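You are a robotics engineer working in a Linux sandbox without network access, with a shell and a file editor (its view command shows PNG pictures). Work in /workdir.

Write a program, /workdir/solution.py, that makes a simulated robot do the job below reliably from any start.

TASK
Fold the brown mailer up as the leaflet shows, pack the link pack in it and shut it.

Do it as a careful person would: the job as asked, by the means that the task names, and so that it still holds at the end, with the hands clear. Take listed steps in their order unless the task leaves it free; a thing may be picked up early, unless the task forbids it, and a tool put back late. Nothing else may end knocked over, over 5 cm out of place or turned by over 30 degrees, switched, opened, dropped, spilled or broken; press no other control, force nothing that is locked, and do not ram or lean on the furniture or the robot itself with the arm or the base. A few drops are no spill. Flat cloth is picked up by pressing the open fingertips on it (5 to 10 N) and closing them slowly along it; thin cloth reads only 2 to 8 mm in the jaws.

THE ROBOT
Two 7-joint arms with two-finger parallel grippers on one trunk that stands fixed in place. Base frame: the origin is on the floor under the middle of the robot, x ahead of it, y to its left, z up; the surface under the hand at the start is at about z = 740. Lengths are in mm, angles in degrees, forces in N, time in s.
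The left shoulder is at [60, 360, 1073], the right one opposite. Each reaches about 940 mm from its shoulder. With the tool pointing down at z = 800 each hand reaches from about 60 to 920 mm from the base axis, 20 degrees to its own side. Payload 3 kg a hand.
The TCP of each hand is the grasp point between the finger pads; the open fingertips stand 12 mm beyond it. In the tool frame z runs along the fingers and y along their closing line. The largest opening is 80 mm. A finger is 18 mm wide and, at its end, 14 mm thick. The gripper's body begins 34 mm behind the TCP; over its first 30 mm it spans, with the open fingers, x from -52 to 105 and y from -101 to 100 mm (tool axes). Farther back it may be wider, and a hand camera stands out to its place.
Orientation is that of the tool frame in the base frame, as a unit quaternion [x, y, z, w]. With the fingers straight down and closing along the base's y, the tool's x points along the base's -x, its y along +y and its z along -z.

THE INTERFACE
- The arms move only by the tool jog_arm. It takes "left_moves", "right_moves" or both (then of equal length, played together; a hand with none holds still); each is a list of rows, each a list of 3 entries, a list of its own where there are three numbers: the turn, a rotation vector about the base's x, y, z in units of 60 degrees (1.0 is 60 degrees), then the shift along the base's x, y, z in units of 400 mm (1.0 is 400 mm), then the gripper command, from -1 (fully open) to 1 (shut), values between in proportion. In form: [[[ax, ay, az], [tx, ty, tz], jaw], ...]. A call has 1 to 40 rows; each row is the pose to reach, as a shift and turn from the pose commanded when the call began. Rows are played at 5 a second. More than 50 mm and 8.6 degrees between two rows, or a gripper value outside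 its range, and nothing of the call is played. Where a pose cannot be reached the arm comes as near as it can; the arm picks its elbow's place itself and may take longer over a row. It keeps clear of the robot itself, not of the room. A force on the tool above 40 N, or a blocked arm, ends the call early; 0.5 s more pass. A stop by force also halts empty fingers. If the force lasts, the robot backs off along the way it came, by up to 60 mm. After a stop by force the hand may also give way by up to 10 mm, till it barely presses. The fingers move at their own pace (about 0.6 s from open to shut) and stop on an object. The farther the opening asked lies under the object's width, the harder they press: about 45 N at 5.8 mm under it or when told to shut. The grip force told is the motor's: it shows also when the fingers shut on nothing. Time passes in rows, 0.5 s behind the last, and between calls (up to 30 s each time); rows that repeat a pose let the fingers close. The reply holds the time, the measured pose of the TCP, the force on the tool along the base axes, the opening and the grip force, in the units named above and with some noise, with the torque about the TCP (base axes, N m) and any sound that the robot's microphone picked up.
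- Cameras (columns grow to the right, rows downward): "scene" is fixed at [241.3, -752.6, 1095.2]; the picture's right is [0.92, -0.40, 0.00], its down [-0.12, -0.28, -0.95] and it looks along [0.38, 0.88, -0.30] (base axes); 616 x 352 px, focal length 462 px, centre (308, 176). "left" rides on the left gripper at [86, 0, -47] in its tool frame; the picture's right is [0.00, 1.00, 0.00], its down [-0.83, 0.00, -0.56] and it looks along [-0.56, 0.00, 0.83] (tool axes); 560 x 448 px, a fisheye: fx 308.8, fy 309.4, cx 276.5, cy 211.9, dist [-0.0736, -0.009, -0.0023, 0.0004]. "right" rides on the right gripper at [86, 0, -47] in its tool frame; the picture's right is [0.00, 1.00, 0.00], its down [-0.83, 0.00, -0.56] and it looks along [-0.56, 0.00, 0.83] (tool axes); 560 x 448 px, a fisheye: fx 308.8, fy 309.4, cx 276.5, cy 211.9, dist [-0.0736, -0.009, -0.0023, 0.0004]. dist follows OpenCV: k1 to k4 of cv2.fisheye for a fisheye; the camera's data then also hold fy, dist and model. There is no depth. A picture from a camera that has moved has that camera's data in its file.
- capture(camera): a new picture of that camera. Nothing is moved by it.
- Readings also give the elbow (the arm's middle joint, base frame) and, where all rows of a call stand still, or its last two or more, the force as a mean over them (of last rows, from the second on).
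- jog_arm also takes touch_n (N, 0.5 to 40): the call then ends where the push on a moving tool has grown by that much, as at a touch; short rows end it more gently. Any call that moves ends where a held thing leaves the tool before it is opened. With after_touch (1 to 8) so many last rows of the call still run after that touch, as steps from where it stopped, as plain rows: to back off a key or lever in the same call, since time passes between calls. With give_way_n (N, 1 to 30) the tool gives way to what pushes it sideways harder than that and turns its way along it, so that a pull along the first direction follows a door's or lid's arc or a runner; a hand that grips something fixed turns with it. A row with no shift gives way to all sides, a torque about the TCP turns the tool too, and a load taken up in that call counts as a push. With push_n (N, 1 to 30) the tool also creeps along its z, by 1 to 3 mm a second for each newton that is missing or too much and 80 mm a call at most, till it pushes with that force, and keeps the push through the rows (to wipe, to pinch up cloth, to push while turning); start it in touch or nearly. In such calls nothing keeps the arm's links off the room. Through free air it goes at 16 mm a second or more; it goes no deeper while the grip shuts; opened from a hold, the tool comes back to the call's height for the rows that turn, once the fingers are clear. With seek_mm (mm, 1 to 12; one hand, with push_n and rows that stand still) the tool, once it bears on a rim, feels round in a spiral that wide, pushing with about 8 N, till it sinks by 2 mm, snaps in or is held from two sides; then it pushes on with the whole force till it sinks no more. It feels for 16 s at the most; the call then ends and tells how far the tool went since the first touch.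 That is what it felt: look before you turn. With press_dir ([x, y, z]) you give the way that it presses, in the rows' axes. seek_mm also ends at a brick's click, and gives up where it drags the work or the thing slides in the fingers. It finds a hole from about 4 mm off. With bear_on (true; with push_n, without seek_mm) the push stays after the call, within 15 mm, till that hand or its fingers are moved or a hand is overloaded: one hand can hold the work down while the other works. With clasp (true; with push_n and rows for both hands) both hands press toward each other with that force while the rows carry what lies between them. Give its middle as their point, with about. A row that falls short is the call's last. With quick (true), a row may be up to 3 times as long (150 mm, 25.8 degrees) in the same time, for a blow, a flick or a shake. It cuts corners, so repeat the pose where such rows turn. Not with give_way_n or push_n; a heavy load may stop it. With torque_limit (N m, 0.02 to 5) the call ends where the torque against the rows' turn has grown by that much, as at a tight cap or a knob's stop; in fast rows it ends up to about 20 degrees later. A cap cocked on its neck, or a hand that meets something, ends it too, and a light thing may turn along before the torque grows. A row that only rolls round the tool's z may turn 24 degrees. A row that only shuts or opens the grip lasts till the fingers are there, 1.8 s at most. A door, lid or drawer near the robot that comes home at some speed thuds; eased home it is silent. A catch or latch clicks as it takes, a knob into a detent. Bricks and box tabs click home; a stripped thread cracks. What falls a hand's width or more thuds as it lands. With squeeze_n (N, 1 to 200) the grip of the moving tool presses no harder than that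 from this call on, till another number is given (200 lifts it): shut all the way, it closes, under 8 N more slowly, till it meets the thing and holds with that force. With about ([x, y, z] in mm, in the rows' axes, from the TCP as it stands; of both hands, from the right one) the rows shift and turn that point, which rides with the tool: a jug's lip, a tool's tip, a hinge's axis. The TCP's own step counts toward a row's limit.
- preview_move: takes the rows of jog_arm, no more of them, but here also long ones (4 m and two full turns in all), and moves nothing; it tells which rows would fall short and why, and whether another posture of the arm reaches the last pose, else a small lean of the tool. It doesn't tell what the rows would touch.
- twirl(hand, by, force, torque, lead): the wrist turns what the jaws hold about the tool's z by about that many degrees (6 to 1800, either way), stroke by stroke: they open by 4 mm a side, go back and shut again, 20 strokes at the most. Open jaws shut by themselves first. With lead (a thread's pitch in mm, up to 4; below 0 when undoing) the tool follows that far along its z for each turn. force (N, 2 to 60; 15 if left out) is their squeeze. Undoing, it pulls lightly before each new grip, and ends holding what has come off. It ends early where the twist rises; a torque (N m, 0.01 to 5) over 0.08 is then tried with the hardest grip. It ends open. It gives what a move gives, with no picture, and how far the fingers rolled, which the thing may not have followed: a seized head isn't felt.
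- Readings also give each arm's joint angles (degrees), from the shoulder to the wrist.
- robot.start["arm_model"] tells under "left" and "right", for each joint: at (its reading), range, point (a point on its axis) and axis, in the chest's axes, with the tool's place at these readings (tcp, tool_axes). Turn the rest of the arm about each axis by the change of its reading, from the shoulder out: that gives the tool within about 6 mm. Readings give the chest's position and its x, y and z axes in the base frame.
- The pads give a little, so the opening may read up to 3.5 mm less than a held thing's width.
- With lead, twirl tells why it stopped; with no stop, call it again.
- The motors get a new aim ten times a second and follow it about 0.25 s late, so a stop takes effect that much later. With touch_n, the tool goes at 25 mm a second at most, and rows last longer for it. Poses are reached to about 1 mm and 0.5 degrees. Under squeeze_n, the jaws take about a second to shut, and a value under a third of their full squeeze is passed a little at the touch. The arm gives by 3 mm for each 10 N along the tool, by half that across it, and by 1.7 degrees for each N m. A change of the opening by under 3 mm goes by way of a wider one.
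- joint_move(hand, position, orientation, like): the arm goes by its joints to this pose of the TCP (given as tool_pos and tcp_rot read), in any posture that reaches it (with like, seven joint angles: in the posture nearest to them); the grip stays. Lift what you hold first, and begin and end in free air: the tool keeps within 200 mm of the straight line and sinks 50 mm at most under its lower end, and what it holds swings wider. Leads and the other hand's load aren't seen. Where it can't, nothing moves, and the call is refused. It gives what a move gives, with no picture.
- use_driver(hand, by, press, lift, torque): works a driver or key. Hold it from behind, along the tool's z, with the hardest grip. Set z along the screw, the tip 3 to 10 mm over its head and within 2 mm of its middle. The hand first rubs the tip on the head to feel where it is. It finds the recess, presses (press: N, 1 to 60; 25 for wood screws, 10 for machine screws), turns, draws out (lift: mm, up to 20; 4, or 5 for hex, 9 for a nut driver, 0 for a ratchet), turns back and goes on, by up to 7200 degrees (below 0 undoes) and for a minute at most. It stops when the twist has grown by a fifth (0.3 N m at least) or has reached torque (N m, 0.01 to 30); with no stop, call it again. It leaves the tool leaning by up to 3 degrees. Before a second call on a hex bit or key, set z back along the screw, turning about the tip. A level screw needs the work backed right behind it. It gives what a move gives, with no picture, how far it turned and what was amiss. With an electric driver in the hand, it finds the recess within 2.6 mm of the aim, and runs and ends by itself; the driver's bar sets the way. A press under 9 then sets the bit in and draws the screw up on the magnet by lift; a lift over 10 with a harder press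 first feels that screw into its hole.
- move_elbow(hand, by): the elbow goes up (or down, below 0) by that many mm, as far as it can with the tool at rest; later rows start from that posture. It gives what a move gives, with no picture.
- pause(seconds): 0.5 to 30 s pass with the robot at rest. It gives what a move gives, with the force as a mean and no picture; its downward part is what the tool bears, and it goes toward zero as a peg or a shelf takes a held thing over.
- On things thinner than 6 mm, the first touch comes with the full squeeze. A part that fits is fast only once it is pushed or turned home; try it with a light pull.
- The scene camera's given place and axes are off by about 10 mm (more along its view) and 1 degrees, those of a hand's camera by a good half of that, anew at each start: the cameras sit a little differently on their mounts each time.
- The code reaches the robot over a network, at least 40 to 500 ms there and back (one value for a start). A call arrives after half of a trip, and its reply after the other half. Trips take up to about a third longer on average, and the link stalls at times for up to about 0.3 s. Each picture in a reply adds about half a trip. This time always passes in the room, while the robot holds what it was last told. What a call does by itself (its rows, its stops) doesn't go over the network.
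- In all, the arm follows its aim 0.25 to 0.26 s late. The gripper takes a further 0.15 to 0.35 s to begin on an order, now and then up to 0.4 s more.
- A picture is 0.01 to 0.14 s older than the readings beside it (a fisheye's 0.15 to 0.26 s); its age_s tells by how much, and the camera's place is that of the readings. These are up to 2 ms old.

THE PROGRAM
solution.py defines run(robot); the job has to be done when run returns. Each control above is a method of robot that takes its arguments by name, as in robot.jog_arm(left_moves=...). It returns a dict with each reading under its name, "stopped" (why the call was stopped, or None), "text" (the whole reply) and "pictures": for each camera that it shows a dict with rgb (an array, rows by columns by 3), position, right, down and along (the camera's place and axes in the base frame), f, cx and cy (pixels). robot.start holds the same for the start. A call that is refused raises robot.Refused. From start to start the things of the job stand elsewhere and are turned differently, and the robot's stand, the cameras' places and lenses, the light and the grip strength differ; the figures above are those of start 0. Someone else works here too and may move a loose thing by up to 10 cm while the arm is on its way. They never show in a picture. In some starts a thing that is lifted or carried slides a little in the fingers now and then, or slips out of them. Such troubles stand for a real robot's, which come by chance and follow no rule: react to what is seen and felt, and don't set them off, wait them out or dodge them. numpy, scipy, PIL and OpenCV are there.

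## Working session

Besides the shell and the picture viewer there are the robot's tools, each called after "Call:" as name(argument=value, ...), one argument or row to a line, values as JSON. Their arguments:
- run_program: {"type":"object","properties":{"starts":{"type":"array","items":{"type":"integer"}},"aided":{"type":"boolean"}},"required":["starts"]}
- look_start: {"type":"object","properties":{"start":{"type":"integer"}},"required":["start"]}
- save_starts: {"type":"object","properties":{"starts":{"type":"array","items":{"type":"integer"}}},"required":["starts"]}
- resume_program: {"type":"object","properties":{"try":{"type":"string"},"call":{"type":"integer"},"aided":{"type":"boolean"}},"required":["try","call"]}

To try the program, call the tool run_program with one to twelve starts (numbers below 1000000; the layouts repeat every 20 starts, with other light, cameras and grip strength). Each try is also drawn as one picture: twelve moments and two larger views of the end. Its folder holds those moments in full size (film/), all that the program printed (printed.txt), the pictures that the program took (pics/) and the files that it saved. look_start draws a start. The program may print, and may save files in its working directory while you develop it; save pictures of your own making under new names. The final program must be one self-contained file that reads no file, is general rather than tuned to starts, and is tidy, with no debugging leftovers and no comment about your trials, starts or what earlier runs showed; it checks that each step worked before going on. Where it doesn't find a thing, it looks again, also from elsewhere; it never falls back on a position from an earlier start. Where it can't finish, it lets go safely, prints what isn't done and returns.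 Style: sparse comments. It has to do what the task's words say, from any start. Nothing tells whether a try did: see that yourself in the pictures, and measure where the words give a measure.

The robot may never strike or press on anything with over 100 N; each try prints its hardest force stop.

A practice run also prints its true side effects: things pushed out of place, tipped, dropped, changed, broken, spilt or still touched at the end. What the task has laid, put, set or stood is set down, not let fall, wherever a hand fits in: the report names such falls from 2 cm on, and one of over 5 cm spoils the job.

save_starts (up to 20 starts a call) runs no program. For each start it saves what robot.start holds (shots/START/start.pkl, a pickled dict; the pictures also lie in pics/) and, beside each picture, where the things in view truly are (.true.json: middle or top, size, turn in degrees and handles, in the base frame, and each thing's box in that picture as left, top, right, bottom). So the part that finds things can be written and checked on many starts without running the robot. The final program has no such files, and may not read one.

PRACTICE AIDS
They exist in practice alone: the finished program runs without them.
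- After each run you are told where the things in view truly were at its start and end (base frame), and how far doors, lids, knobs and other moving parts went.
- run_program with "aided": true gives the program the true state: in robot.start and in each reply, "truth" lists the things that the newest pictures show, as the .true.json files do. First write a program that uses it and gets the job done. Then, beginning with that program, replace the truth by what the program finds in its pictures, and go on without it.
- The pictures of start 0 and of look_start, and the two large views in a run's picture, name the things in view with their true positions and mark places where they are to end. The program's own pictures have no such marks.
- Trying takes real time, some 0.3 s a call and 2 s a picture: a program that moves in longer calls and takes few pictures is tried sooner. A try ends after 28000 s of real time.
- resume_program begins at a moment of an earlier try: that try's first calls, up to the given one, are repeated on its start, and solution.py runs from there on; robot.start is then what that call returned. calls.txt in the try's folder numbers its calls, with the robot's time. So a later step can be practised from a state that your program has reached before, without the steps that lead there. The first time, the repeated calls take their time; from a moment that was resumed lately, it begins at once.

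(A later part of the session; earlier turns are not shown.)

```bash
cd /workdir && cat dev/core.py
```

```text
import re
from collections import namedtuple
from itertools import product

import cv2
import numpy as np
from scipy.spatial import cKDTree
from scipy.spatial.transform import Rotation as Rot

TABLE = 740.0
TIP = 12.3
SIDE = {'left': 1, 'right': -1}
OTHER = {'left': 'right', 'right': 'left'}

# az: heading of the hand's camera side; lean: fingers point that way; cant: tilt along the closing line
Pose = namedtuple('Pose', 'p az lean cant w')


class Trouble(Exception):
    pass


def require(holds, otherwise):
    if not holds:
        raise Trouble(otherwise)


def vec(*a):
    return np.array(a, float)


def sin(a):
    return np.sin(np.radians(a))


def cos(a):
    return np.cos(np.radians(a))


def wrap(a):
    return (a + 180) % 360 - 180


def span(a, b, step):
    return np.linspace(a, b, int(abs(b - a) / step + 0.999) + 1)


def turn(q):
    return Rot.from_euler('ZYX', [q.az, -q.lean, 180 + q.cant], degrees=True)


def posed(p, R, near, w):
    az, lean, cant = R.as_euler('ZYX', degrees=True)
    return Pose(p, near + wrap(az - near), -lean, wrap(cant - 180), w)


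def mix(a, b, k):
    return Pose(*(u + (v - u) * k for u, v in zip(a[:4], b)), b.w)


def moved(q, d):
    return q._replace(p=q.p + d)


def raised(q, height):
    return moved(q, vec(0, 0, max(0, TABLE + height - q.p[2])))


def backed(q, by):
    return moved(q, turn(q).apply([0, 0, -by]))


def about(q, point, axis, angle):
    """The pose q turned about a line."""
    R = Rot.from_rotvec(axis * angle, degrees=True)
    return posed(point + R.apply(q.p - point), R * turn(q), q.az, q.w)


def path(a, way, step=30, swing=7):
    out = []
    for b in way:
        b = b._replace(az=a.az + wrap(b.az - a.az))
        angle = np.linalg.norm(vec(*b[1:4]) - a[1:4])
        n = max(1, int(max(np.linalg.norm(b.p - a.p) / step, angle / swing) + 0.999))
        out += [mix(a, b, k / n) for k in range(1, n + 1)]
        a = b
    return out


class Frame:
    """Axes on the table; for the mailer x runs along its front and y toward the lid."""

    def __init__(self, x, y, yaw):
        self.c, self.yaw = vec(x, y, TABLE), yaw
        self.R = vec((cos(yaw), -sin(yaw), 0), (sin(yaw), cos(yaw), 0), (0, 0, 1))

    def at(self, *p):
        return self.c + self.dir(*p)

    def dir(self, *d):
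        return vec(*d) @ self.R.T

    def local(self, p):
        return (p - self.c) @ self.R

    def pose(self, p, az, lean=0, cant=0, w=0, off=(0, 0, TIP)):
        """The pose that puts the tool's point off at p."""
        q = Pose(self.at(*p), az + self.yaw, lean, cant, w)
        return moved(q, -turn(q).apply(off))


class Room:
    """What the arms and the card have to keep clear of."""

    def __init__(self):
        self.edge = self.leaflet = self.pack = self.mailer = None
        self.outboard = {'left': 505, 'right': 700}

    def gap(self, p):
        gap = np.full(p.shape[:-1], 1e3)
        if self.leaflet:
            x, y, z = np.moveaxis(self.leaflet.local(p), -1, 0)
            gap = np.max([z * cos(54) - y * sin(54), abs(x) - 215, z - 270], axis=0)
        if self.pack:
            gap = np.minimum(gap, np.linalg.norm(np.maximum(abs(self.pack.local(p)) - (48, 26, 30), 0), axis=-1))
        return gap


class Chain:
    """Kinematics of one arm, for many postures at once."""
    HAND = np.array([(0, 0, -10), (0, 75, -65), (0, -75, -65), (0, 0, -65), (92, 0, -56), (0, 0, -140), (0, 0, -215)], float)
    RADII = vec(25, 38, 38, 50, 22, 60, 62, 75, 85, 100)

    def __init__(self, h, start):
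        m = start['arm_model'][h]
        chest, axes = vec(*start['chest position']), np.array(start['chest axes'])
        self.h, self.at = h, vec(*m['at'])
        self.points, self.tcp = chest + np.array(m['point']) @ axes, chest + vec(*m['tcp']) @ axes
        self.axes, self.tool = np.array(m['axis']) @ axes, (np.array(m['tool_axes']) @ axes).T
        self.low, self.high = np.array(m['range']).T

    def forward(self, q):
        R, t, axes, points = np.tile(np.eye(3), (len(q), 1, 1)), np.zeros((len(q), 3)), [], []
        for a, p, by in zip(self.axes, self.points, (q - self.at).T):
            axes.append(R @ a)
            points.append(R @ p + t)
            R = R @ Rot.from_rotvec(np.outer(by, a), degrees=True).as_matrix()
            t = points[-1] - R @ p
        return R @ self.tcp + t, R @ self.tool, np.stack(axes, 1), np.stack(points, 1)

    def strain(self, q):
        return abs(2 * q - self.low - self.high) / (self.high - self.low)

    def solve(self, q, pose, rounds, free=1):
        """Least joint motion toward the pose, as the arm makes it in a jog; also gives what is left."""
        for _ in range(rounds):
            p, R, axes, points = self.forward(q)
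            e = np.c_[(pose.p - p) / 300, (turn(pose) * Rot.from_matrix(R).inv()).as_rotvec()]
            left = np.linalg.norm(e, axis=1, keepdims=True)
            J = np.concatenate([np.cross(axes, p[:, None] - points) / 300, axes], 2)
            WJ = J * (free / (1 + 20 * self.strain(q) ** 12))[..., None]
            e = e * 0.4 / np.maximum(left, 0.4)
            step = WJ @ np.linalg.solve(J.transpose(0, 2, 1) @ WJ + 1e-4 * np.eye(6), e[..., None])
            q = np.clip(q + np.degrees(step[..., 0]), self.low, self.high)
        return q, left[:, 0]

    def balls(self, q):
        p, R, _, points = self.forward(q)
        elbow, wrist = points[:, 3], points[:, 5]
        return np.concatenate([p[:, None] + self.HAND @ R.transpose(0, 2, 1), np.stack([wrist, (wrist + elbow) / 2, elbow], 1)], 1)

    def room_left(self, c, room):
        return (np.minimum(room.gap(c), room.outboard[self.h] - c[..., 1] * SIDE[self.h]) - self.RADII).min(1)

    def cost(self, q, room):
        elbow = self.forward(q)[3][:, 3, 1] * SIDE[self.h]
        return ((self.strain(q) ** 8).sum(1) + (np.maximum(25 - q[:, 5], 0) / 25) ** 2 + ((elbow - 335 + 25 * SIDE[self.h]) / 200) ** 2
                + np.maximum(3 - self.room_left(self.balls(q), room), 0))

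    def posture(self, way, room):
        """The posture at the first pose from which the whole way is easiest, with its cost and all postures on the way."""
        x, y = (way[0].p - self.points[0])[:2]
        bearing = -SIDE[self.h] * np.degrees(np.arctan2(y, x))
        q = np.array([(bearing - c, 25, c, 125, e, 45, g) for c in (-30, -15, 0, 15, 30, 45) for e in (-70, 0, 70) for g in (-150, -45, 60)])
        q, left = self.solve(q, way[0], 25, vec(1, 1, 0, 1, 1, 1, 1))
        cost, trail = self.cost(q, room) + 1e3 * left, [q]
        for pose in path(way[0], way[1:], 50, 14):
            q, left = self.solve(q, pose, 4)
            cost = np.maximum(cost, self.cost(q, room) + 1e3 * left)
            trail.append(q)
        return cost.min(), np.array(trail)[:, cost.argmin()]


class Arms:
    def __init__(self, robot):
        self.robot, self.r, self.room, self.heard = robot, robot.start, Room(), ''
        self.cmd, self.holds = {}, dict.fromkeys(SIDE)
        self.chain = {h: Chain(h, robot.start) for h in SIDE}
        for h in SIDE:
            self.sync(h)

    def place(self, h):
        return vec(*self.r[h + '_tool_pos'])

    def point(self, h, off=(0, 0, TIP)):
        return self.place(h) + Rot.from_quat(self.r[h + '_tcp_rot']).apply(off)

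    def force(self, h):
        return vec(*self.r[h + '_ft_force'])

    def width(self, h):
        return self.r[h + '_grip_width']

    def joints(self, h):
        return vec(*self.r[h + '_joint angles'])

    def sync(self, h):
        az, w = (self.cmd[h].az, self.cmd[h].w) if h in self.cmd else (180, self.width(h))
        self.cmd[h] = posed(self.place(h), Rot.from_quat(self.r[h + '_tcp_rot']), az, w)

    def call(self, name, **kw):
        try:
            self.r = getattr(self.robot, name)(**kw)
        except self.robot.Refused as why:
            raise Trouble('a move was refused: %s' % why)
        self.heard += ' '.join(re.findall(r'heard:.*', self.r['text']))
        return self.r['stopped']

    def rows(self, h, poses):
        a = self.cmd[h]
        back, last, out = turn(a).inv(), np.zeros(3), []
        for b in poses:
            v = (turn(b) * back).as_rotvec(degrees=True)
            last = min(v, v * (1 - 360 / max(np.linalg.norm(v), 1e-6)), key=lambda u: np.linalg.norm(u - last))
            out.append([(last / 60).tolist(), ((b.p - a.p) / 400).tolist(), float(np.clip(1 - b.w / 40, -1, 1))])
        return out

    def play(self, h, poses, **kw):
        """Tells whether the rows ended at the touch that was asked for."""
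        while poses:
            stopped = self.call('jog_arm', **{h + '_moves': self.rows(h, poses[:40])}, **kw)
            self.cmd[h], done = poses[:40][-1], 40
            if stopped:
                self.sync(h)
                if 'as was asked' in stopped:
                    return True
                # A flap that springs out of the jaws also counts as a thing leaving them.
                require('left the tool' in stopped and not any(self.holds[g] for g in SIDE if g + ' hand' in stopped), stopped)
                done = int((re.findall(r'row (\d+)', stopped) or [40])[0])
            poses = poses[done:]
        return False

    def go(self, h, *way, step=30, swing=7, **kw):
        touched = self.play(h, path(self.cmd[h], way, step, swing), **kw)
        if np.linalg.norm(self.place(h) - self.cmd[h].p) > 7 + np.linalg.norm(self.force(h)) / 2:
            self.sync(h)
            raise Trouble('the %s arm fell short' % h)
        return touched

    def shift(self, h, d, **kw):
        return self.go(h, moved(self.cmd[h], d), **kw)

    def grip(self, h, w, **kw):
        self.play(h, [self.cmd[h]._replace(w=w)], **kw)

    def stay(self, h, n=3, **kw):
        self.play(h, [self.cmd[h]] * n, **kw)

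    def rise(self, h, height):
        """Goes straight up, but not so far that the elbow would swing out against the wall."""
        pose, arm, q, rows = self.cmd[h], self.chain[h], self.joints(h)[None], []
        if pose.p[2] > TABLE + height - 1:
            return
        for row in path(pose, [raised(pose, min(height, pose.p[2] - TABLE + 15)), raised(pose, height)], 25):
            before, q = arm.room_left(arm.balls(q), self.room), arm.solve(q, row, 4)[0]
            if arm.room_left(arm.balls(q), self.room) < min(before, 0):
                break
            rows.append(row)
        self.play(h, rows)
        self.sync(h)

    def cost(self, h, way):
        return self.chain[h].posture(way, self.room)[0]

    def routes(self, h, goal):
        """Ways through joint space to the goal, each with one stop at most; the clearest come first."""
        arm, q = self.chain[h], self.joints(h)
        rng = np.random.default_rng(0)
        stops = q + rng.uniform(0.2, 0.8, (240, 1)) * (goal - q) + rng.normal(0, 1, (240, 7)) * rng.uniform(2, 22, (240, 1))
        stops = np.clip([(q + goal) / 2, *stops], arm.low + 12, arm.high - 12)
        stops[0] = (q + goal) / 2
        legs = np.stack([np.linspace(q, stops, 12), np.linspace(stops, goal, 12)]).transpose(2, 0, 1, 3)
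        c = arm.balls(legs.reshape(-1, 7))
        other = self.chain[OTHER[h]].balls(self.joints(OTHER[h])[None])[0]
        gaps = [np.linalg.norm(c[:, :, None] - other, axis=-1) - arm.RADII, c[..., 2:] - TABLE - 35]
        if self.room.mailer is not None:
            gaps.append(cKDTree(self.room.mailer).query(c)[0][..., None] - 15)
        gap = np.minimum((np.concatenate(gaps, 2).min(2) - arm.RADII).min(1), arm.room_left(c, self.room) + 15)
        tcp = c[:, 0].reshape(-1, 2, 12, 3)
        ends = tcp[:, :, :1], tcp[:, :, -1:]
        bow = np.linalg.norm(tcp - np.linspace(*ends, 12)[:, :, :, 0].transpose(1, 2, 0, 3), axis=-1)
        sag = np.minimum(*ends)[..., 2] - tcp[..., 2]
        faults = np.maximum([35 - gap.reshape(bow.shape), bow - 170, sag - 35], 0) ** 2
        costs = faults.sum((0, 2, 3)) / 20 + np.linalg.norm(np.diff(legs, axis=2), axis=-1).sum((1, 2))
        costs[0] -= 15
        return [[stops[i], goal] if i else [goal] for i in np.argsort(costs)[:4]]

    def fly(self, h, *way, height=130):
        """Goes by the joints to the first pose or above it, in the posture that suits the whole way."""
        cost, trail = self.chain[h].posture((raised(way[0], height), *way), self.room)
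        require(cost < 8, 'the %s arm cannot reach' % h)
        self.rise(h, height)
        for route in self.routes(h, trail[0]):
            try:
                for q in route:
                    p, R = self.chain[h].forward(q[None])[:2]
                    stopped = self.call('joint_move', hand=h, position=p[0].tolist(), orientation=Rot.from_matrix(R[0]).as_quat().tolist(), like=q.tolist())
                    self.sync(h)
                    if stopped:
                        break
            except Trouble:
                continue
            return require(not stopped, stopped)
        raise Trouble('the %s arm finds no way' % h)

    def park(self, h, height=170):
        rest = Pose(vec(440, 340 * SIDE[h] - 30, TABLE + 290), 180, 15, 0, 0)
        if np.linalg.norm(self.place(h) - rest.p) > 10:
            self.fly(h, rest, height=height)

    def bear(self, h, force):
        require(self.shift(h, vec(0, 0, -15), touch_n=3, step=2), 'the %s hand found nothing to bear on' % h)
        self.stay(h, 5, push_n=force, bear_on=True, press_dir=[0, 0, -1])
        self.sync(h)

    def let_go(self, h, w=36, back=45):
        self.holds[h] = None
        self.grip(h, w)
        self.play(h, path(self.cmd[h], [backed(self.cmd[h], back)], 15))
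        self.sync(h)
```

```bash
cd /workdir && cat dev/eye.py
```

```text
def blank_panels():
    """Name: parent, a point of the crease, the crease's direction, outline."""
    def both(half):
        return half + [(-x, y) for x, y in half[::-1]]
    panels = {'base': (None, (0, 0), (0, 0), both([(83.3, -51.5), (83.3, 51.5)])),
              'front': ('base', (0, -51.5), (-1, 0), both([(80, -89.5), (80, -51.5)])),
              'back': ('base', (0, 51.5), (1, 0), both([(80, 51.5), (80, 99.4)])),
              'lid': ('back', (0, 99.4), (1, 0), both([(72, 99.4), (72, 199)])),
              'tuck': ('lid', (0, 199), (1, 0), both([(67, 199), (67, 221), (64, 231), (57, 238), (47, 241)]))}
    ear = [(80, 54.3), (123, 54.3), (127, 58), (127, 81), (103, 95), (80, 97)]
    for h, s in SIDE.items():
        for name, parent, outline in (
                ('back ear', 'back', ear), ('front ear', 'front', [(x, -y) for x, y in ear]),
                ('outer', 'base', [(83.3, -53), (131.3, -53), (131.3, 53), (83.3, 53)]),
                ('top', h + ' outer', [(131.3, -49), (138.1, -49), (138.1, 49), (131.3, 49)]),
                ('inner', h + ' top', [(138.1, -49), (184, -46), (184, 46), (138.1, 49)]),
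                ('wing', 'lid', [(72, 102), (80, 104), (92, 113), (111, 143), (111, 179), (72, 191)])):
            panels[h + ' ' + name] = parent, (-s * outline[0][0], 0), (0, s), [(-s * x, y) for x, y in outline]
        panels[h + ' of notch'] = 'front', (0, 0), (0, 0), [(-s * x, y) for x, y in ((80, -80), (80, -99.5), (11, -99.5), (1, -80))]
    return panels


PANELS = blank_panels()


def frame_of(state):
    return Frame(state['x'], state['y'], state['yaw'])


def mailer_faces(state):
    """Both faces of every panel, in the base frame."""
    B = frame_of(state)
    frames, faces = {None: (B.R, B.at(0, 0, 1.5))}, []
    for name, (parent, point, axis, outline) in PANELS.items():
        R, t = frames[parent]
        fold = R @ cv2.Rodrigues(vec(*axis, 0) * np.radians(state.get(name, 0)))[0]
        frames[name] = fold, t + (R - fold)[:, :2] @ point
        middle = outline @ fold.T[:2] + frames[name][1]
        faces += [middle + 1.5 * fold[:, 2], middle - 1.5 * fold[:, 2]]
    return faces


def mailer_points(state):
    faces = mailer_faces(state)[::2]
    return np.vstack([np.linspace(f, np.roll(f, 1, 0), 3, endpoint=False).reshape(-1, 3) for f in faces] + [f.mean(0) for f in faces])


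def pack_faces(state):
    low = frame_of(state).at(*[(x, y, state.get('z', 0)) for x, y in ((-47.5, -26), (47.5, -26), (47.5, 26), (-47.5, 26))])
    top = low + (0, 0, 30)
    return [top] + [np.array([low[i - 1], low[i], top[i], top[i - 1]]) for i in range(4)]


def grown(mask, by):
    if by < 0:
        return ~grown(~mask, -by)
    return cv2.distanceTransform((~mask).astype(np.uint8), cv2.DIST_L2, 5) < by + 0.5


def patches(mask, least):
    _, label, stats, _ = cv2.connectedComponentsWithStats(mask.astype(np.uint8))
    return mask & (stats[:, 4] > least)[label]


def tints(rgb):
    log = np.log(cv2.GaussianBlur(rgb.astype(np.float32), (0, 0), 0.8) + 4)
    return log[..., 0] - log[..., 2], log[..., 1] - (log[..., 0] + log[..., 2]) / 2, log[..., 1]


class Camera:
    """A hand camera, with the mat's colour as it sees it and the error of its mount."""

    def __init__(self, picture):
        warm, green, light = tints(picture['rgb'])
        lit = light > 3.2
        mat = lit & (warm < np.percentile(warm[lit], 5) + 0.2)
        self.warm, self.green, self.light = (np.median(t[mat]) for t in (warm, green, light))
        self.mount = np.zeros(7)


class View:
    """One picture as rays: to the rim of a thing, to the thing itself and to the ground beside it."""

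    def __init__(self, camera, picture, leaflet):
        self.camera, self.picture = camera, picture
        warm, green, light = tints(picture['rgb'])
        warm, green, lit = warm - camera.warm, green - camera.green, light > 2.7
        self.mat = patches(grown(grown(lit & (warm < 0.24) & (green > -0.12), -2), 2), 1500)
        self.paper = grown(grown((warm > 0.42) & (warm < 0.87) & (green > -0.1) & (light > camera.light), -2), 2)
        card = lit & (warm > 0.87) & (green > -0.1)
        rays, kind = self.samples(card, self.mat, warm - 0.55)
        # The leaflet's drawings are as brown as the card.
        sure = (kind < 1) | (leaflet.local(self.on_table(rays))[:, 1] < -5 if leaflet else True)
        self.card = rays[sure], kind[sure]
        self.pack = self.samples(grown(grown(grown(green < -0.24, -1), 12), -11), self.mat | card, -0.2 - green)

    def samples(self, mask, ground, level):
        count, label, stats, _ = cv2.connectedComponentsWithStats(grown(grown(mask, -1), 1).astype(np.uint8))
        beside = np.bincount(label[grown(ground, 3)], minlength=count)
        mask = ((beside > 25) & (stats[:, 4] > 200) & (np.arange(count) > 0))[label]
        ground = ground & ~mask
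        near, rim = grown(mask, 3) & grown(ground, 3), []
        for du, dv in ((1, 0), (0, 1)):
            beyond = np.roll(level, (-dv, -du), (0, 1))
            v, u = np.nonzero((near & (level * beyond < 0))[:-2, :-2])
            rim.append(np.c_[u, v] + np.outer(level[v, u] / (level - beyond)[v, u], (du, dv)))
        sets = np.vstack(rim), np.argwhere(grown(mask, -2))[:, ::-1], np.argwhere(grown(ground, -2) & grown(mask, 90))[:, ::-1]
        sets = [s[np.random.default_rng(0).permutation(len(s))[:n]] for s, n in zip(sets, (600, 200, 400))]
        return self.rays(np.vstack(sets)), np.repeat((0, 1, -1), [len(s) for s in sets])

    def rays(self, pixels):
        p = self.picture
        d = (pixels - (p['cx'], p['cy'])) / (p['f'], p['fy'])
        r = np.linalg.norm(d, axis=1) + 1e-9
        a = np.linspace(0, 1.4, 500)
        a = np.interp(r, a * np.polyval([*p['dist'][::-1], 1], a * a), a)
        return np.c_[d * (np.sin(a) / r)[:, None], np.cos(a)]

    def eye(self):
        p, mount = self.picture, self.camera.mount
        R = np.c_[p['right'], p['down'], p['along']]
        return p['position'] + R @ mount[:3], R @ cv2.Rodrigues(np.radians(mount[3:6]))[0]

    def on_table(self, rays, height=0):
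        place, R = self.eye()
        rays = rays @ R.T
        return place + rays * (TABLE + height - place[2]) / np.minimum(rays[:, 2:], -0.01)

    def misfit(self, thing, faces):
        """How many pixels each ray lies on the wrong side of the faces' outline; close faces count less."""
        (rays, kind), (place, R) = getattr(self, thing), self.eye()
        sizes = np.array([len(f) for f in faces])
        first, corners = np.cumsum(sizes) - sizes, (np.vstack(faces) - place) @ R
        after = np.arange(len(corners)) + 1
        after[first + sizes - 1] = first
        n = np.cross(corners, corners[after])
        middles = np.repeat(np.add.reduceat(corners, first) / sizes[:, None], sizes, 0)
        trust = np.clip(np.linalg.norm(middles, axis=1) / 250, 0.3, 1)
        n /= np.copysign(np.linalg.norm(n, axis=1) / trust, -np.sum(n * middles, 1))[:, None]
        out = np.maximum.reduceat(n @ rays.T, first).min(0) * self.picture['f'] - self.camera.mount[6]
        return np.where(kind, np.maximum(out * kind - 1, 0), out)


FACES = {'card': mailer_faces, 'pack': pack_faces}


def settle(errors, doubt, scales):
    """Robust least squares for a change that is expected to be within doubt."""
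    x = np.zeros(len(doubt))
    for scale in scales:
        e = errors(x * doubt)
        J = np.array([errors((x + d) * doubt) - e for d in np.diag(0.02 / doubt)]).T * doubt / 0.02
        weighted = J.T / (1 + (e / scale) ** 2) / (3 * scale) ** 2
        x -= np.linalg.solve(weighted @ J + np.eye(len(x)), weighted @ e + x)
    return x * doubt


def all_errors(thing, views, state):
    faces = FACES[thing](state)
    return np.concatenate([v.misfit(thing, faces) for v in views])


def fit(thing, views, state, doubt, scales=(16, 12, 8, 6, 4, 3, 2, 1.5, 1, 1, 1)):
    """The state nearby that explains the views best; doubt names the numbers that may change."""
    def changed(by):
        return {**state, **{k: state.get(k, 0) + d for k, d in zip(doubt, by)}}
    return changed(settle(lambda by: all_errors(thing, views, changed(by)), vec(*doubt.values()), scales))


def mismatch(thing, views, state):
    errors = all_errors(thing, views, state)
    return np.mean(np.minimum(abs(errors) / 5, 1) ** 2) if len(errors) > 300 else 1


def search(thing, views, state):
    """Finds the thing, folded as in state, wherever it lies and however it is turned."""
    seen = np.vstack([v.on_table(rays[kind > 0], 10) for v in views for rays, kind in [getattr(v, thing)]])
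    seen = seen[np.all(abs(seen[:, :2] - (550, 0)) < (450, 650), axis=1)]
    require(len(seen) > 50, 'the %s is not in sight' % thing)
    guesses = []
    for yaw in range(-180, 180, 20):
        guess = {**state, 'x': 0, 'y': 0, 'yaw': yaw}
        guess['x'], guess['y'], _ = seen.mean(0) - np.vstack(FACES[thing](guess)[:10]).mean(0)
        guesses.append(fit(thing, views, guess, dict(x=100, y=100, yaw=20), (60, 60, 40, 30, 20, 14, 10, 7, 5)))
    best = min(guesses, key=lambda g: mismatch(thing, views, g))
    return fit(thing, views, best, dict(x=30, y=30, yaw=15))


def calibrate(views, state):
    """Finds the errors of the cameras' mounts from several views of the flat blank."""
    cameras = list(dict.fromkeys(v.camera for v in views))

    def placed(by):
        for camera, mount in zip(cameras, by[3:].reshape(-1, 7)):
            camera.mount = mount
        return {**state, **{k: state[k] + d for k, d in zip(('x', 'y', 'yaw'), by)}}
    doubt = vec(30, 30, 10, *(8, 8, 8, 1, 1, 1, 0.5) * len(cameras))
    return placed(settle(lambda by: all_errors('card', views, placed(by)), doubt, (10, 6, 4, 3, 2, 1, 1, 0.7, 0.7, 0.7)))


def measure_room(room, views):
    """The table's near edge, the wall beside it and the line on which the leaflet stands."""
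    def spots(v, mask):
        return v.on_table(v.rays(np.argwhere(mask)[:, ::-1]))[:, :2]
    mat = np.vstack([spots(v, grown(v.mat, -2))[::7] for v in views])
    mat = mat[np.all(abs(mat - (550, 0)) < (450, 650), axis=1)]
    room.edge = np.percentile(mat[abs(mat[:, 1]) < 300, 0], 0.2) - 5
    room.outboard['left'] = np.percentile(mat[:, 1], 99.9) + 100
    rim = np.vstack([spots(v, v.paper & grown(v.mat, 3)) for v in views])
    rim = rim[(abs(rim[:, 0] - room.edge - 390) < 190) & (abs(rim[:, 1]) < 390)]
    lines = [(a, abs(rim @ (cos(a), sin(a)) - d) < 4) for a in range(-30, 31) for d in range(450, 1000, 3)]
    a, on = max(lines, key=lambda line: line[1].sum())
    if on.sum() > 150:
        along = np.percentile(rim[on] @ (-sin(a), cos(a)), (2, 98)).mean()
        room.leaflet = Frame(*np.mean(rim[on] @ (cos(a), sin(a))) * vec(cos(a), sin(a)) + along * vec(-sin(a), cos(a)), a - 90)


def view_pose(target, az, lean, far):
    q = Pose(vec(0, 0, 0), az, lean, 0, 0)
    return moved(q, target - turn(q).apply(vec(86, 0, -47) + far * vec(-sin(26), 0, cos(26))))


class Sight:
    """Where the mailer and the pack lie and how the mailer is folded, as the hand cameras show it."""
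    PLACE = dict(x=15, y=15, yaw=6)
    FITS = 0.12

    def __init__(self, A):
        self.A, self.cameras, self.state, self.options = A, {}, None, {}

    def frame(self):
        return frame_of(self.state)

    def note(self, changes):
        self.state = {**(self.state or {}), **changes}
        self.A.room.mailer = mailer_points(self.state)

    def view(self, h):
        picture = self.A.robot.capture(camera=h)['pictures'][h]
        if h not in self.cameras:
            self.cameras[h] = Camera(picture)
        return View(self.cameras[h], picture, self.A.room.leaflet)

    def overview(self, attempt):
        x, y = ((440, 210), (520, 160), (400, 270))[attempt % 3]
        for h in SIDE:
            self.A.fly(h, Pose(vec(x, y * SIDE[h], TABLE + 370), 180, 22, 0, 0), height=290)
        return [self.view(h) for h in SIDE]

    def expect(self, options):
        """Names the creases now in work, each with its angle in every outcome that is to be told apart."""
        self.options = options

    def outcomes(self):
        return [self.state] + [{**self.state, **dict(zip(self.options, angles))} for angles in zip(*self.options.values())]

    def read(self, views, guesses):
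        """The first guess stands unless the views speak clearly against it."""
        walls = {k: 2 for k, on in (('front', 'front'), ('back', 'back'), ('lid', 'back')) if guesses[0][on] > 60}
        firm, best, least = {**self.PLACE, **walls}, None, self.FITS
        loose = {**firm, **dict.fromkeys(self.options, 15)}
        for guess, doubt, handicap in [(guesses[0], firm, 0), (guesses[0], loose, 0.006)] + [(g, loose, 0.012) for g in guesses[1:]]:
            if handicap < least:
                state = fit('card', views, guess, doubt, (16, 10, 6, 4, 3, 2, 1.5, 1, 1))
                score = mismatch('card', views, state) + handicap
                if score < least:
                    best, least = state, score
        return best

    def look(self, expected={}):
        """Looks from where the hands are; the mailer has to lie about where it was believed to."""
        self.note(expected)
        views, before = [self.view(h) for h in SIDE], self.frame()
        state = self.read(views, self.outcomes())
        require(state, 'the mailer does not look as it should')
        self.note(state)
        B = self.frame()
        require(np.linalg.norm(B.c - before.c) < 15 and abs(wrap(B.yaw - before.yaw)) < 7, 'the mailer has moved')
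        return B

    def find(self, attempt):
        """Looks over the whole table."""
        views = self.overview(attempt)
        state = self.read(views, self.outcomes()) or self.read(views, [search('card', views, g) for g in self.outcomes()])
        require(state, 'the mailer is not to be made out')
        self.note(state)
        self.find_pack(views)

    def find_pack(self, views, z=0):
        """Notes the pack's place, if the views show it."""
        if sum(np.sum(v.pack[1] == 0) for v in views) > 80:
            state = search('pack', views, {'z': z})
            if mismatch('pack', views, state) < self.FITS:
                self.A.room.pack = frame_of(state)
                return self.A.room.pack

    def held_pack(self, h, z):
        """How far the pack, carried at the height z, lies from the middle of the jaws, and how far it has sunk."""
        views, q = [self.view(h)], self.A.cmd[h]
        state = fit('pack', views, dict(x=q.p[0], y=q.p[1], yaw=q.az, z=z), dict(x=15, y=15, yaw=3, z=6))
        require(mismatch('pack', views, state) < self.FITS, 'the pack hangs askew')
        return (frame_of(state).c - q.p) * (1, 1, 0), z - state['z']
```

```bash
cd /workdir && sed -n 1,300p dev/job.py
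```

```text
UPRIGHT = 82
EDGE = (9, 0, TIP)
LID = vec(51.5, 49.4)
LIFT_FOR_LID, LIFT_FOR_SIDE = (30, 48), (20, 33)


def survey(A, S, attempt):
    S.cameras = {}
    views = S.overview(attempt)
    state = search('card', views, dict.fromkeys(PANELS, 0))
    require(mismatch('card', views, state) < 0.25, 'the blank is not to be made out')
    measure_room(A.room, views)
    A.park('right')
    middle = np.clip(frame_of(state).at(0, 50, 0), (0, -40, 0), (520, 40, TABLE))
    for h in SIDE:
        for swing in (50, 150):
            A.fly(h, view_pose(middle, 180 - swing * SIDE[h], 22, 300))
            views.append(S.view(h))
        A.park(h)
    state = calibrate(views, state)
    require(max(mismatch('card', [v], state) for v in views) < 0.06, 'the views of the blank disagree')
    measure_room(A.room, views)
    require(S.find_pack(views), 'the pack is not in sight')
    S.note(state)


def wall_point(a, r, s):
    """y and z of a point on the outside of the front (s=-1) or back wall, raised by a."""
    return s * (51.5 + r * cos(a) + 1.5 * sin(a)), 1.5 + r * sin(a) - 1.5 * cos(a)


def front_poses(B, x, k):
    """Holder, lifter and pusher for the front wall; k is 1 with the lifter's camera over the blank."""
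    def lift(y, z):
        return B.pose((x, y, z), 90 * k, -k, off=(9 * k, 0, TIP))

    def push(a):
        lean = np.interp(a, (22, 48), (20, 42)) if k > 0 else 20
        if a < 90 - lean:
            return raised(B.pose((x, *wall_point(a, 48, -1)), 90 * k, k * lean, off=(9 * k, 0, TIP - 13)), 17.5)
        return B.pose((x, *wall_point(a, 37, -1)), 90 * k, k * lean, off=(9 * k * np.clip((180 - lean - a) / 8, -1, 1), 0, TIP))
    way = [lift(-125, 130), lift(-105, 0), lift(-70, 40), push(25), push(90), push(155)]
    return B.pose((-x, 22, 10), -90, 42, w=80, off=(-9, 0, TIP)), lift, push, way


def front_plans(A, B):
    plans = []
    for h, x, k in product(SIDE, (25, -25), (1, -1)):
        g, (hold, _, _, way) = OTHER[h], front_poses(B, x, k)
        cost, trail = A.chain[h].posture(way, A.room)
        other, held = A.chain[g].posture([raised(hold, 130), hold], A.room)
        apart = np.linalg.norm(A.chain[h].balls(trail)[:, 5:, None] - A.chain[g].balls(held[-1:])[:, None, 5:], axis=-1)
        apart = (apart - Chain.RADII[5:] - Chain.RADII[5:, None]).min()
        plans.append((cost + other + max(40 - apart, 0) / 20, h, x, k))
    plans.sort()
    return [plan[1:] for plan in plans if plan[0] < plans[0][0] + 1.5]


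def prise(A, h, inward, radius, force, angle):
    """Presses the fingertip against the edge of a flat panel and takes the edge up by friction."""
    step = inward * 8
    for _ in range(9):
        A.shift(h, step, step=1.2)
        A.stay(h)
        push, sink = -A.force(h) @ inward, A.force(h)[2]
        if push > force - 2:
            break
        step = inward * min(force - push, 7) / 2.2 + vec(0, 0, np.clip(0.3 * (sink + 1) if push > 3 else 0, -1.5, 1.5))
    else:
        raise Trouble('the edge gives no hold')
    give = force / 2.1
    A.go(h, *[moved(A.cmd[h], inward * (radius - give) * (1 - cos(a)) + vec(0, 0, (radius - 0.6 * give) * sin(a))) for a in span(0, angle, 2)])


def overbend(A, B, h, s, pose, goal):
    """Presses a wall on until it really lies at goal, and eases off; it springs back to about upright."""
    a = 154
    for _ in range(6):
        A.go(h, pose(a), step=1.5)
        A.stay(h)
        edges = [B.local(A.point(h, (e, 0, TIP))) for e in (-9, 9)]
        bent = max(np.degrees(np.arctan2(z - 1.5, s * y - 51.5) + 1.5 / np.hypot(z - 1.5, s * y - 51.5)) for _, y, z in edges)
        if bent > goal - 1 or np.linalg.norm(A.force(h)) > 27:
            break
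        a += min(0.9 * (goal - bent), 5)
    A.go(h, *map(pose, span(146, 72, 3)))


def raise_front(A, S, attempt):
    S.expect({'front': (0, 30, 60, 87)})
    if S.state['front'] > UPRIGHT:
        return
    plans = front_plans(A, S.frame())
    h, x, k = plans[attempt // 2 % len(plans)]
    g, (hold, _, _, way) = OTHER[h], front_poses(S.frame(), x, k)
    A.park(h)
    A.fly(g, hold)
    A.fly(h, *way)
    hold, lift, _, _ = front_poses(S.look(), x, k)
    A.go(g, raised(hold, 60), hold)
    A.go(h, lift(-125, 60))
    began = S.state['front']
    flat = began < 14
    if flat:
        A.go(h, lift(-112, 20), lift(-106, 2.5))
        require(A.shift(h, vec(0, 0, -6), touch_n=1.5, step=0.3), 'the table is not to be felt')
        A.shift(h, vec(0, 0, 0.5))
    A.bear(g, 29)
    B = S.look()
    if flat:
        prise(A, h, B.dir(0, 1, 0), 48, 19, 55)
        A.shift(h, B.dir(0, -45, 0), step=6)
        B = S.look({'front': 27})
        require(S.state['front'] > 14, 'the front wall slipped off the finger')
    push, first = front_poses(B, x, k)[2], max(S.state['front'] - 8, 14)
    A.go(h, moved(push(first), B.dir(0, -15, 0)), *map(push, span(first, 143, 4.5)))
    overbend(A, B, h, -1, push, 153.5 + 3 * (began > 65))
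    A.park(h)
    A.park(g)
    S.look({'front': 87, 'left front ear': -28, 'right front ear': -28})
    require(S.state['front'] > UPRIGHT, 'the front wall does not stay up')


def station(room, worker=None):
    """Where the mailer is to lie for work on the back wall, or on the side of the worker."""
    if worker:
        yaw, near, reach = -90, room.edge + 80, 335 if worker == 'left' else 205
        needs = [(x, 232, 30) for x in range(-270, 271, 20)]
    else:
        yaw, near, reach = 180, room.edge + 176, 215
        needs = [(-199 if abs(y) < 70 else -135, y, 0) for y in range(-140, 450, 20)]
    y = min(-75, room.pack.c[1] - 55 - reach) if room.pack else -75
    places = [Frame(x, y, yaw) for x in span(max(near + 10, 480), near, 4)]
    return next((F for F in places if room.gap(F.at(*needs)).min() > 0), places[-1])


def between(stops):
    """Frames through the stops, each a place of the blank's middle and a yaw."""
    frames = []
    for a, b in zip(stops, stops[1:]):
        n = int(max(np.linalg.norm((b - a)[:2]) / 20, abs(b[2] - a[2]) / 5)) + 1
        frames += [Frame(x + 50 * sin(yaw), y - 50 * cos(yaw), yaw) for x, y, yaw in np.linspace(a, b, n + 1)[bool(frames):]]
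    return frames


def slide_way(room, state, goal):
    """A way for the mailer over the table that keeps clear of the leaflet and the pack."""
    B = frame_of(state)
    rim = B.local(mailer_points(state))
    a, b = vec(*B.at(0, 50, 0)[:2], B.yaw), vec(*goal.at(0, 50, 0)[:2], B.yaw + wrap(goal.yaw - B.yaw))
    spots = product(span(room.edge + 70, 600, 35), span(-280, 40, 40))
    ways = [between([a, b])] + [between([a, vec(x, y, a[2]), vec(x, y, b[2]), b]) for x, y in spots]
    return min(ways, key=lambda way: len(way) + np.sum(np.maximum(18 - room.gap(np.array([F.at(*rim) for F in way])).min(1), 0) ** 2) / 8)


def tilted(q, B, tilt, height):
    """The pose in which a hand that holds the front wall has the mailer lifted off the table."""
    return moved(about(q, B.at(0, -51.5, 0), B.dir(1, 0, 0), tilt), vec(0, 0, height))


def take_front(A, S, h, goal, x=0, azs=(180, 0), lean=0, lift=(0, 0)):
    """Takes the mailer by its front wall and slides it to the goal."""
    def pinch(F, az, w=0):
        return about(F.pose((x, -51.5, 22 + lean / 5), az, lean, w=w), F.at(0, -51.5, 1.5), F.dir(1, 0, 0), tilt)

    def way(az):
        last = pinch(goal, az)
        return [*[pinch(F, az) for F in frames[:-1:3]], last, tilted(last, goal, *lift), last, raised(last, 170)]
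    tilt = np.clip(90 - S.state['front'], 2, 6)
    A.park(OTHER[h])
    frames = slide_way(A.room, S.state, goal)
    az = min(azs, key=lambda az: A.cost(h, way(az)))
    A.fly(h, moved(backed(pinch(frames[0], az), 60), frames[0].dir(0, -25, 0)), *way(az))
    first = pinch(S.look(), az, 36)
    A.go(h, backed(first, 45), first, step=15)
    A.grip(h, 0, squeeze_n=45)
    require(1 < A.width(h) < 6, 'the front wall is not in the jaws')
    A.holds[h] = 'front wall'
    A.go(h, *[pinch(F, az) for F in frames[1:]])
    require(A.width(h) > 1, 'the front wall slipped out')
    S.look({'x': goal.c[0], 'y': goal.c[1], 'yaw': goal.yaw})


def slip_under(A, B, h, outside, inside, lift):
    """The other hand lifts the mailer by its front wall and lays it down on this hand's fingertips."""
    g = OTHER[h]
    low = A.cmd[g]
    A.go(h, outside)
    A.go(g, tilted(low, B, *lift), step=5, swing=3)
    A.go(h, inside, step=10)
    A.go(g, low, step=5, swing=3)
    require(A.width(g) > 1, 'the front wall slipped out')


def raise_back(A, S, attempt):
    """The lid lies to the right, and is the lever by which the right hand brings the back wall up."""
    def under(a, r, lean):
        y, z = wall_point(a, r, 1)
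        off = 9 * abs(sin(a + lean))
        return B.pose((0, y + off * sin(a), z - off * cos(a)), -90, lean)

    def low(y, z=16, lean=50):
        return B.pose((0, y, z), -90, lean, off=EDGE)

    def press(a):
        return under(a, np.interp(a, (135, 146), (46, 48)), np.interp(a, (105, 135), (68, 50)))

    def hold_base():
        A.fly('left', moved(base(), B.dir(0, -20, 0)), base(), height=90)
        A.go('left', raised(base(), 70), base())
        A.bear('left', 20)

    def base():
        return B.pose((0, -15, 12), -90, w=60)
    S.expect({'back': (0, 30, 60, 88), 'lid': (0, 0, 0, 0)})
    if S.state['back'] > UPRIGHT:
        return
    take_front(A, S, 'left', station(A.room), lift=LIFT_FOR_LID)
    B, began = S.frame(), S.state['back']
    A.fly('right', low(285), low(234), under(80, 154, 58), low(157, 48, 70), press(140))
    if began < 12:
        slip_under(A, B, 'right', low(275), low(234), LIFT_FOR_LID)
    A.let_go('left')
    if began < 25:
        hold_base()
        B = S.look({'back': max(began, 4), 'lid': 3})
        if began < 12:
            require(S.state['back'] + 0.7 * S.state['lid'] > 3, 'the lid is not on the fingers')
            A.go('right', *[under(a, 180, 50) for a in (15, 25, 35, 42)], under(25, 180, 55), step=10)
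        else:
            A.go('right', low(275, 22, 58))
        A.go('right', under(14, 178, 58), under(14, 150, 58), *[under(a, 150 + a / 20, 58) for a in span(20, 80, 10)], step=10)
        A.go('right', under(55, 154, 60), under(35, 154, 64), step=10)
    else:
        A.go('right', B.pose((0, 285, 40), -90, 68))
    A.go('right', B.pose((0, 200, 40), -90, 68), B.pose((0, 157, 42), -90, 70), step=10)
    flap = B.pose((164, 0, 10), 0, -13, w=56)
    A.fly('left', flap, height=90)
    A.go('left', raised(flap, 60), flap)
    A.bear('left', 28)
    B = S.look({'back': max(began, 32), 'lid': 0})
    A.go('right', *[under(a, 114, 70) for a in span(40, 100, 15)], under(110, 100, 70), under(118, 70, 65), under(124, 46, 60), press(140), step=10)
    overbend(A, B, 'right', 1, press, 154.5 + 3 * (began > 65))
    A.shift('right', B.dir(0, 60, 0))
    A.park('right')
    A.park('left')
    S.look({'back': 88, 'lid': 0, 'left back ear': -20, 'right back ear': -20})
    require(S.state['back'] > UPRIGHT, 'the back wall does not stay up')


def hold_for(A, S, worker):
    """The other hand holds the mailer where the worker has room at its side."""
    g = OTHER[worker]
    if not A.holds[g]:
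        if A.holds[worker]:
            A.let_go(worker)
        take_front(A, S, g, station(A.room, worker), -48 * SIDE[g], (90 - 90 * SIDE[g],), 28, LIFT_FOR_SIDE)


def from_side(B, h, x, y, z, lean, w=0, off=(0, 0, TIP)):
    """A pose of a hand that comes from its own side; x counts toward that side."""
    return B.pose((-SIDE[h] * x, y, z), 90 - 90 * SIDE[h], lean, w=w, off=off)


def inspect(A, S, h, expected):
    A.fly(h, view_pose(S.frame().at(-100 * SIDE[h], 0, 0), -90 * SIDE[h], 50, 290))
    return S.look(expected)


def fold_ears(A, S, attempt, h):
    """The inner finger goes round each ear and squeezes it against the wall that carries it."""
    def pose(end, x, inside):
        return from_side(B, h, x, end * (73 - inside), 34, 68, 32)
    ears = h + ' back ear', h + ' front ear'
    S.expect(dict(zip(ears, ((-20, 93, -20, 93), (-28, -28, 91, 91)))))
    hold_for(A, S, h)
    B = S.frame()
    A.fly(h, pose(1, 150, -40), pose(1, 66, 13), pose(-1, 150, -40), pose(-1, 66, 20), height=100)
    B = S.look()
    for end, deep in ((1, 13), (-1, 20)):
        A.go(h, pose(end, 150, -40), pose(end, 114, -40), step=15)
        A.go(h, *[pose(end, x, inside) for x, inside in ((118, -10), (113, 9), (99, 23), (86, 27), (80, deep), (66, deep))], step=5)
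        A.grip(h, 9)
        A.stay(h)
        A.grip(h, 32)
        A.go(h, pose(end, 80, deep), pose(end, 150, 15), step=15)
    # Folding its ear has pushed the back wall outward.
    A.go(h, pose(1, 160, -45), pose(1, 72, -45), step=20)
    A.go(h, pose(1, 72, -9), step=6)
    A.go(h, pose(1, 72, -20), step=2)
    A.go(h, pose(1, 100, -40), pose(1, 170, -40), step=20)
    inspect(A, S, h, dict.fromkeys(ears, 92))
    require(min(S.state[ear] for ear in ears) > 50, 'an ear still stands out')


def astride(B, h, x, z, cant=0, w=30):
    """Fingers to both sides of a side wall; the outer pad's tip lies at x, z."""
    return B.pose((-SIDE[h] * x, -3, z), -90, 0, SIDE[h] * cant, w, off=(0, SIDE[h] * w / 2, TIP))
```

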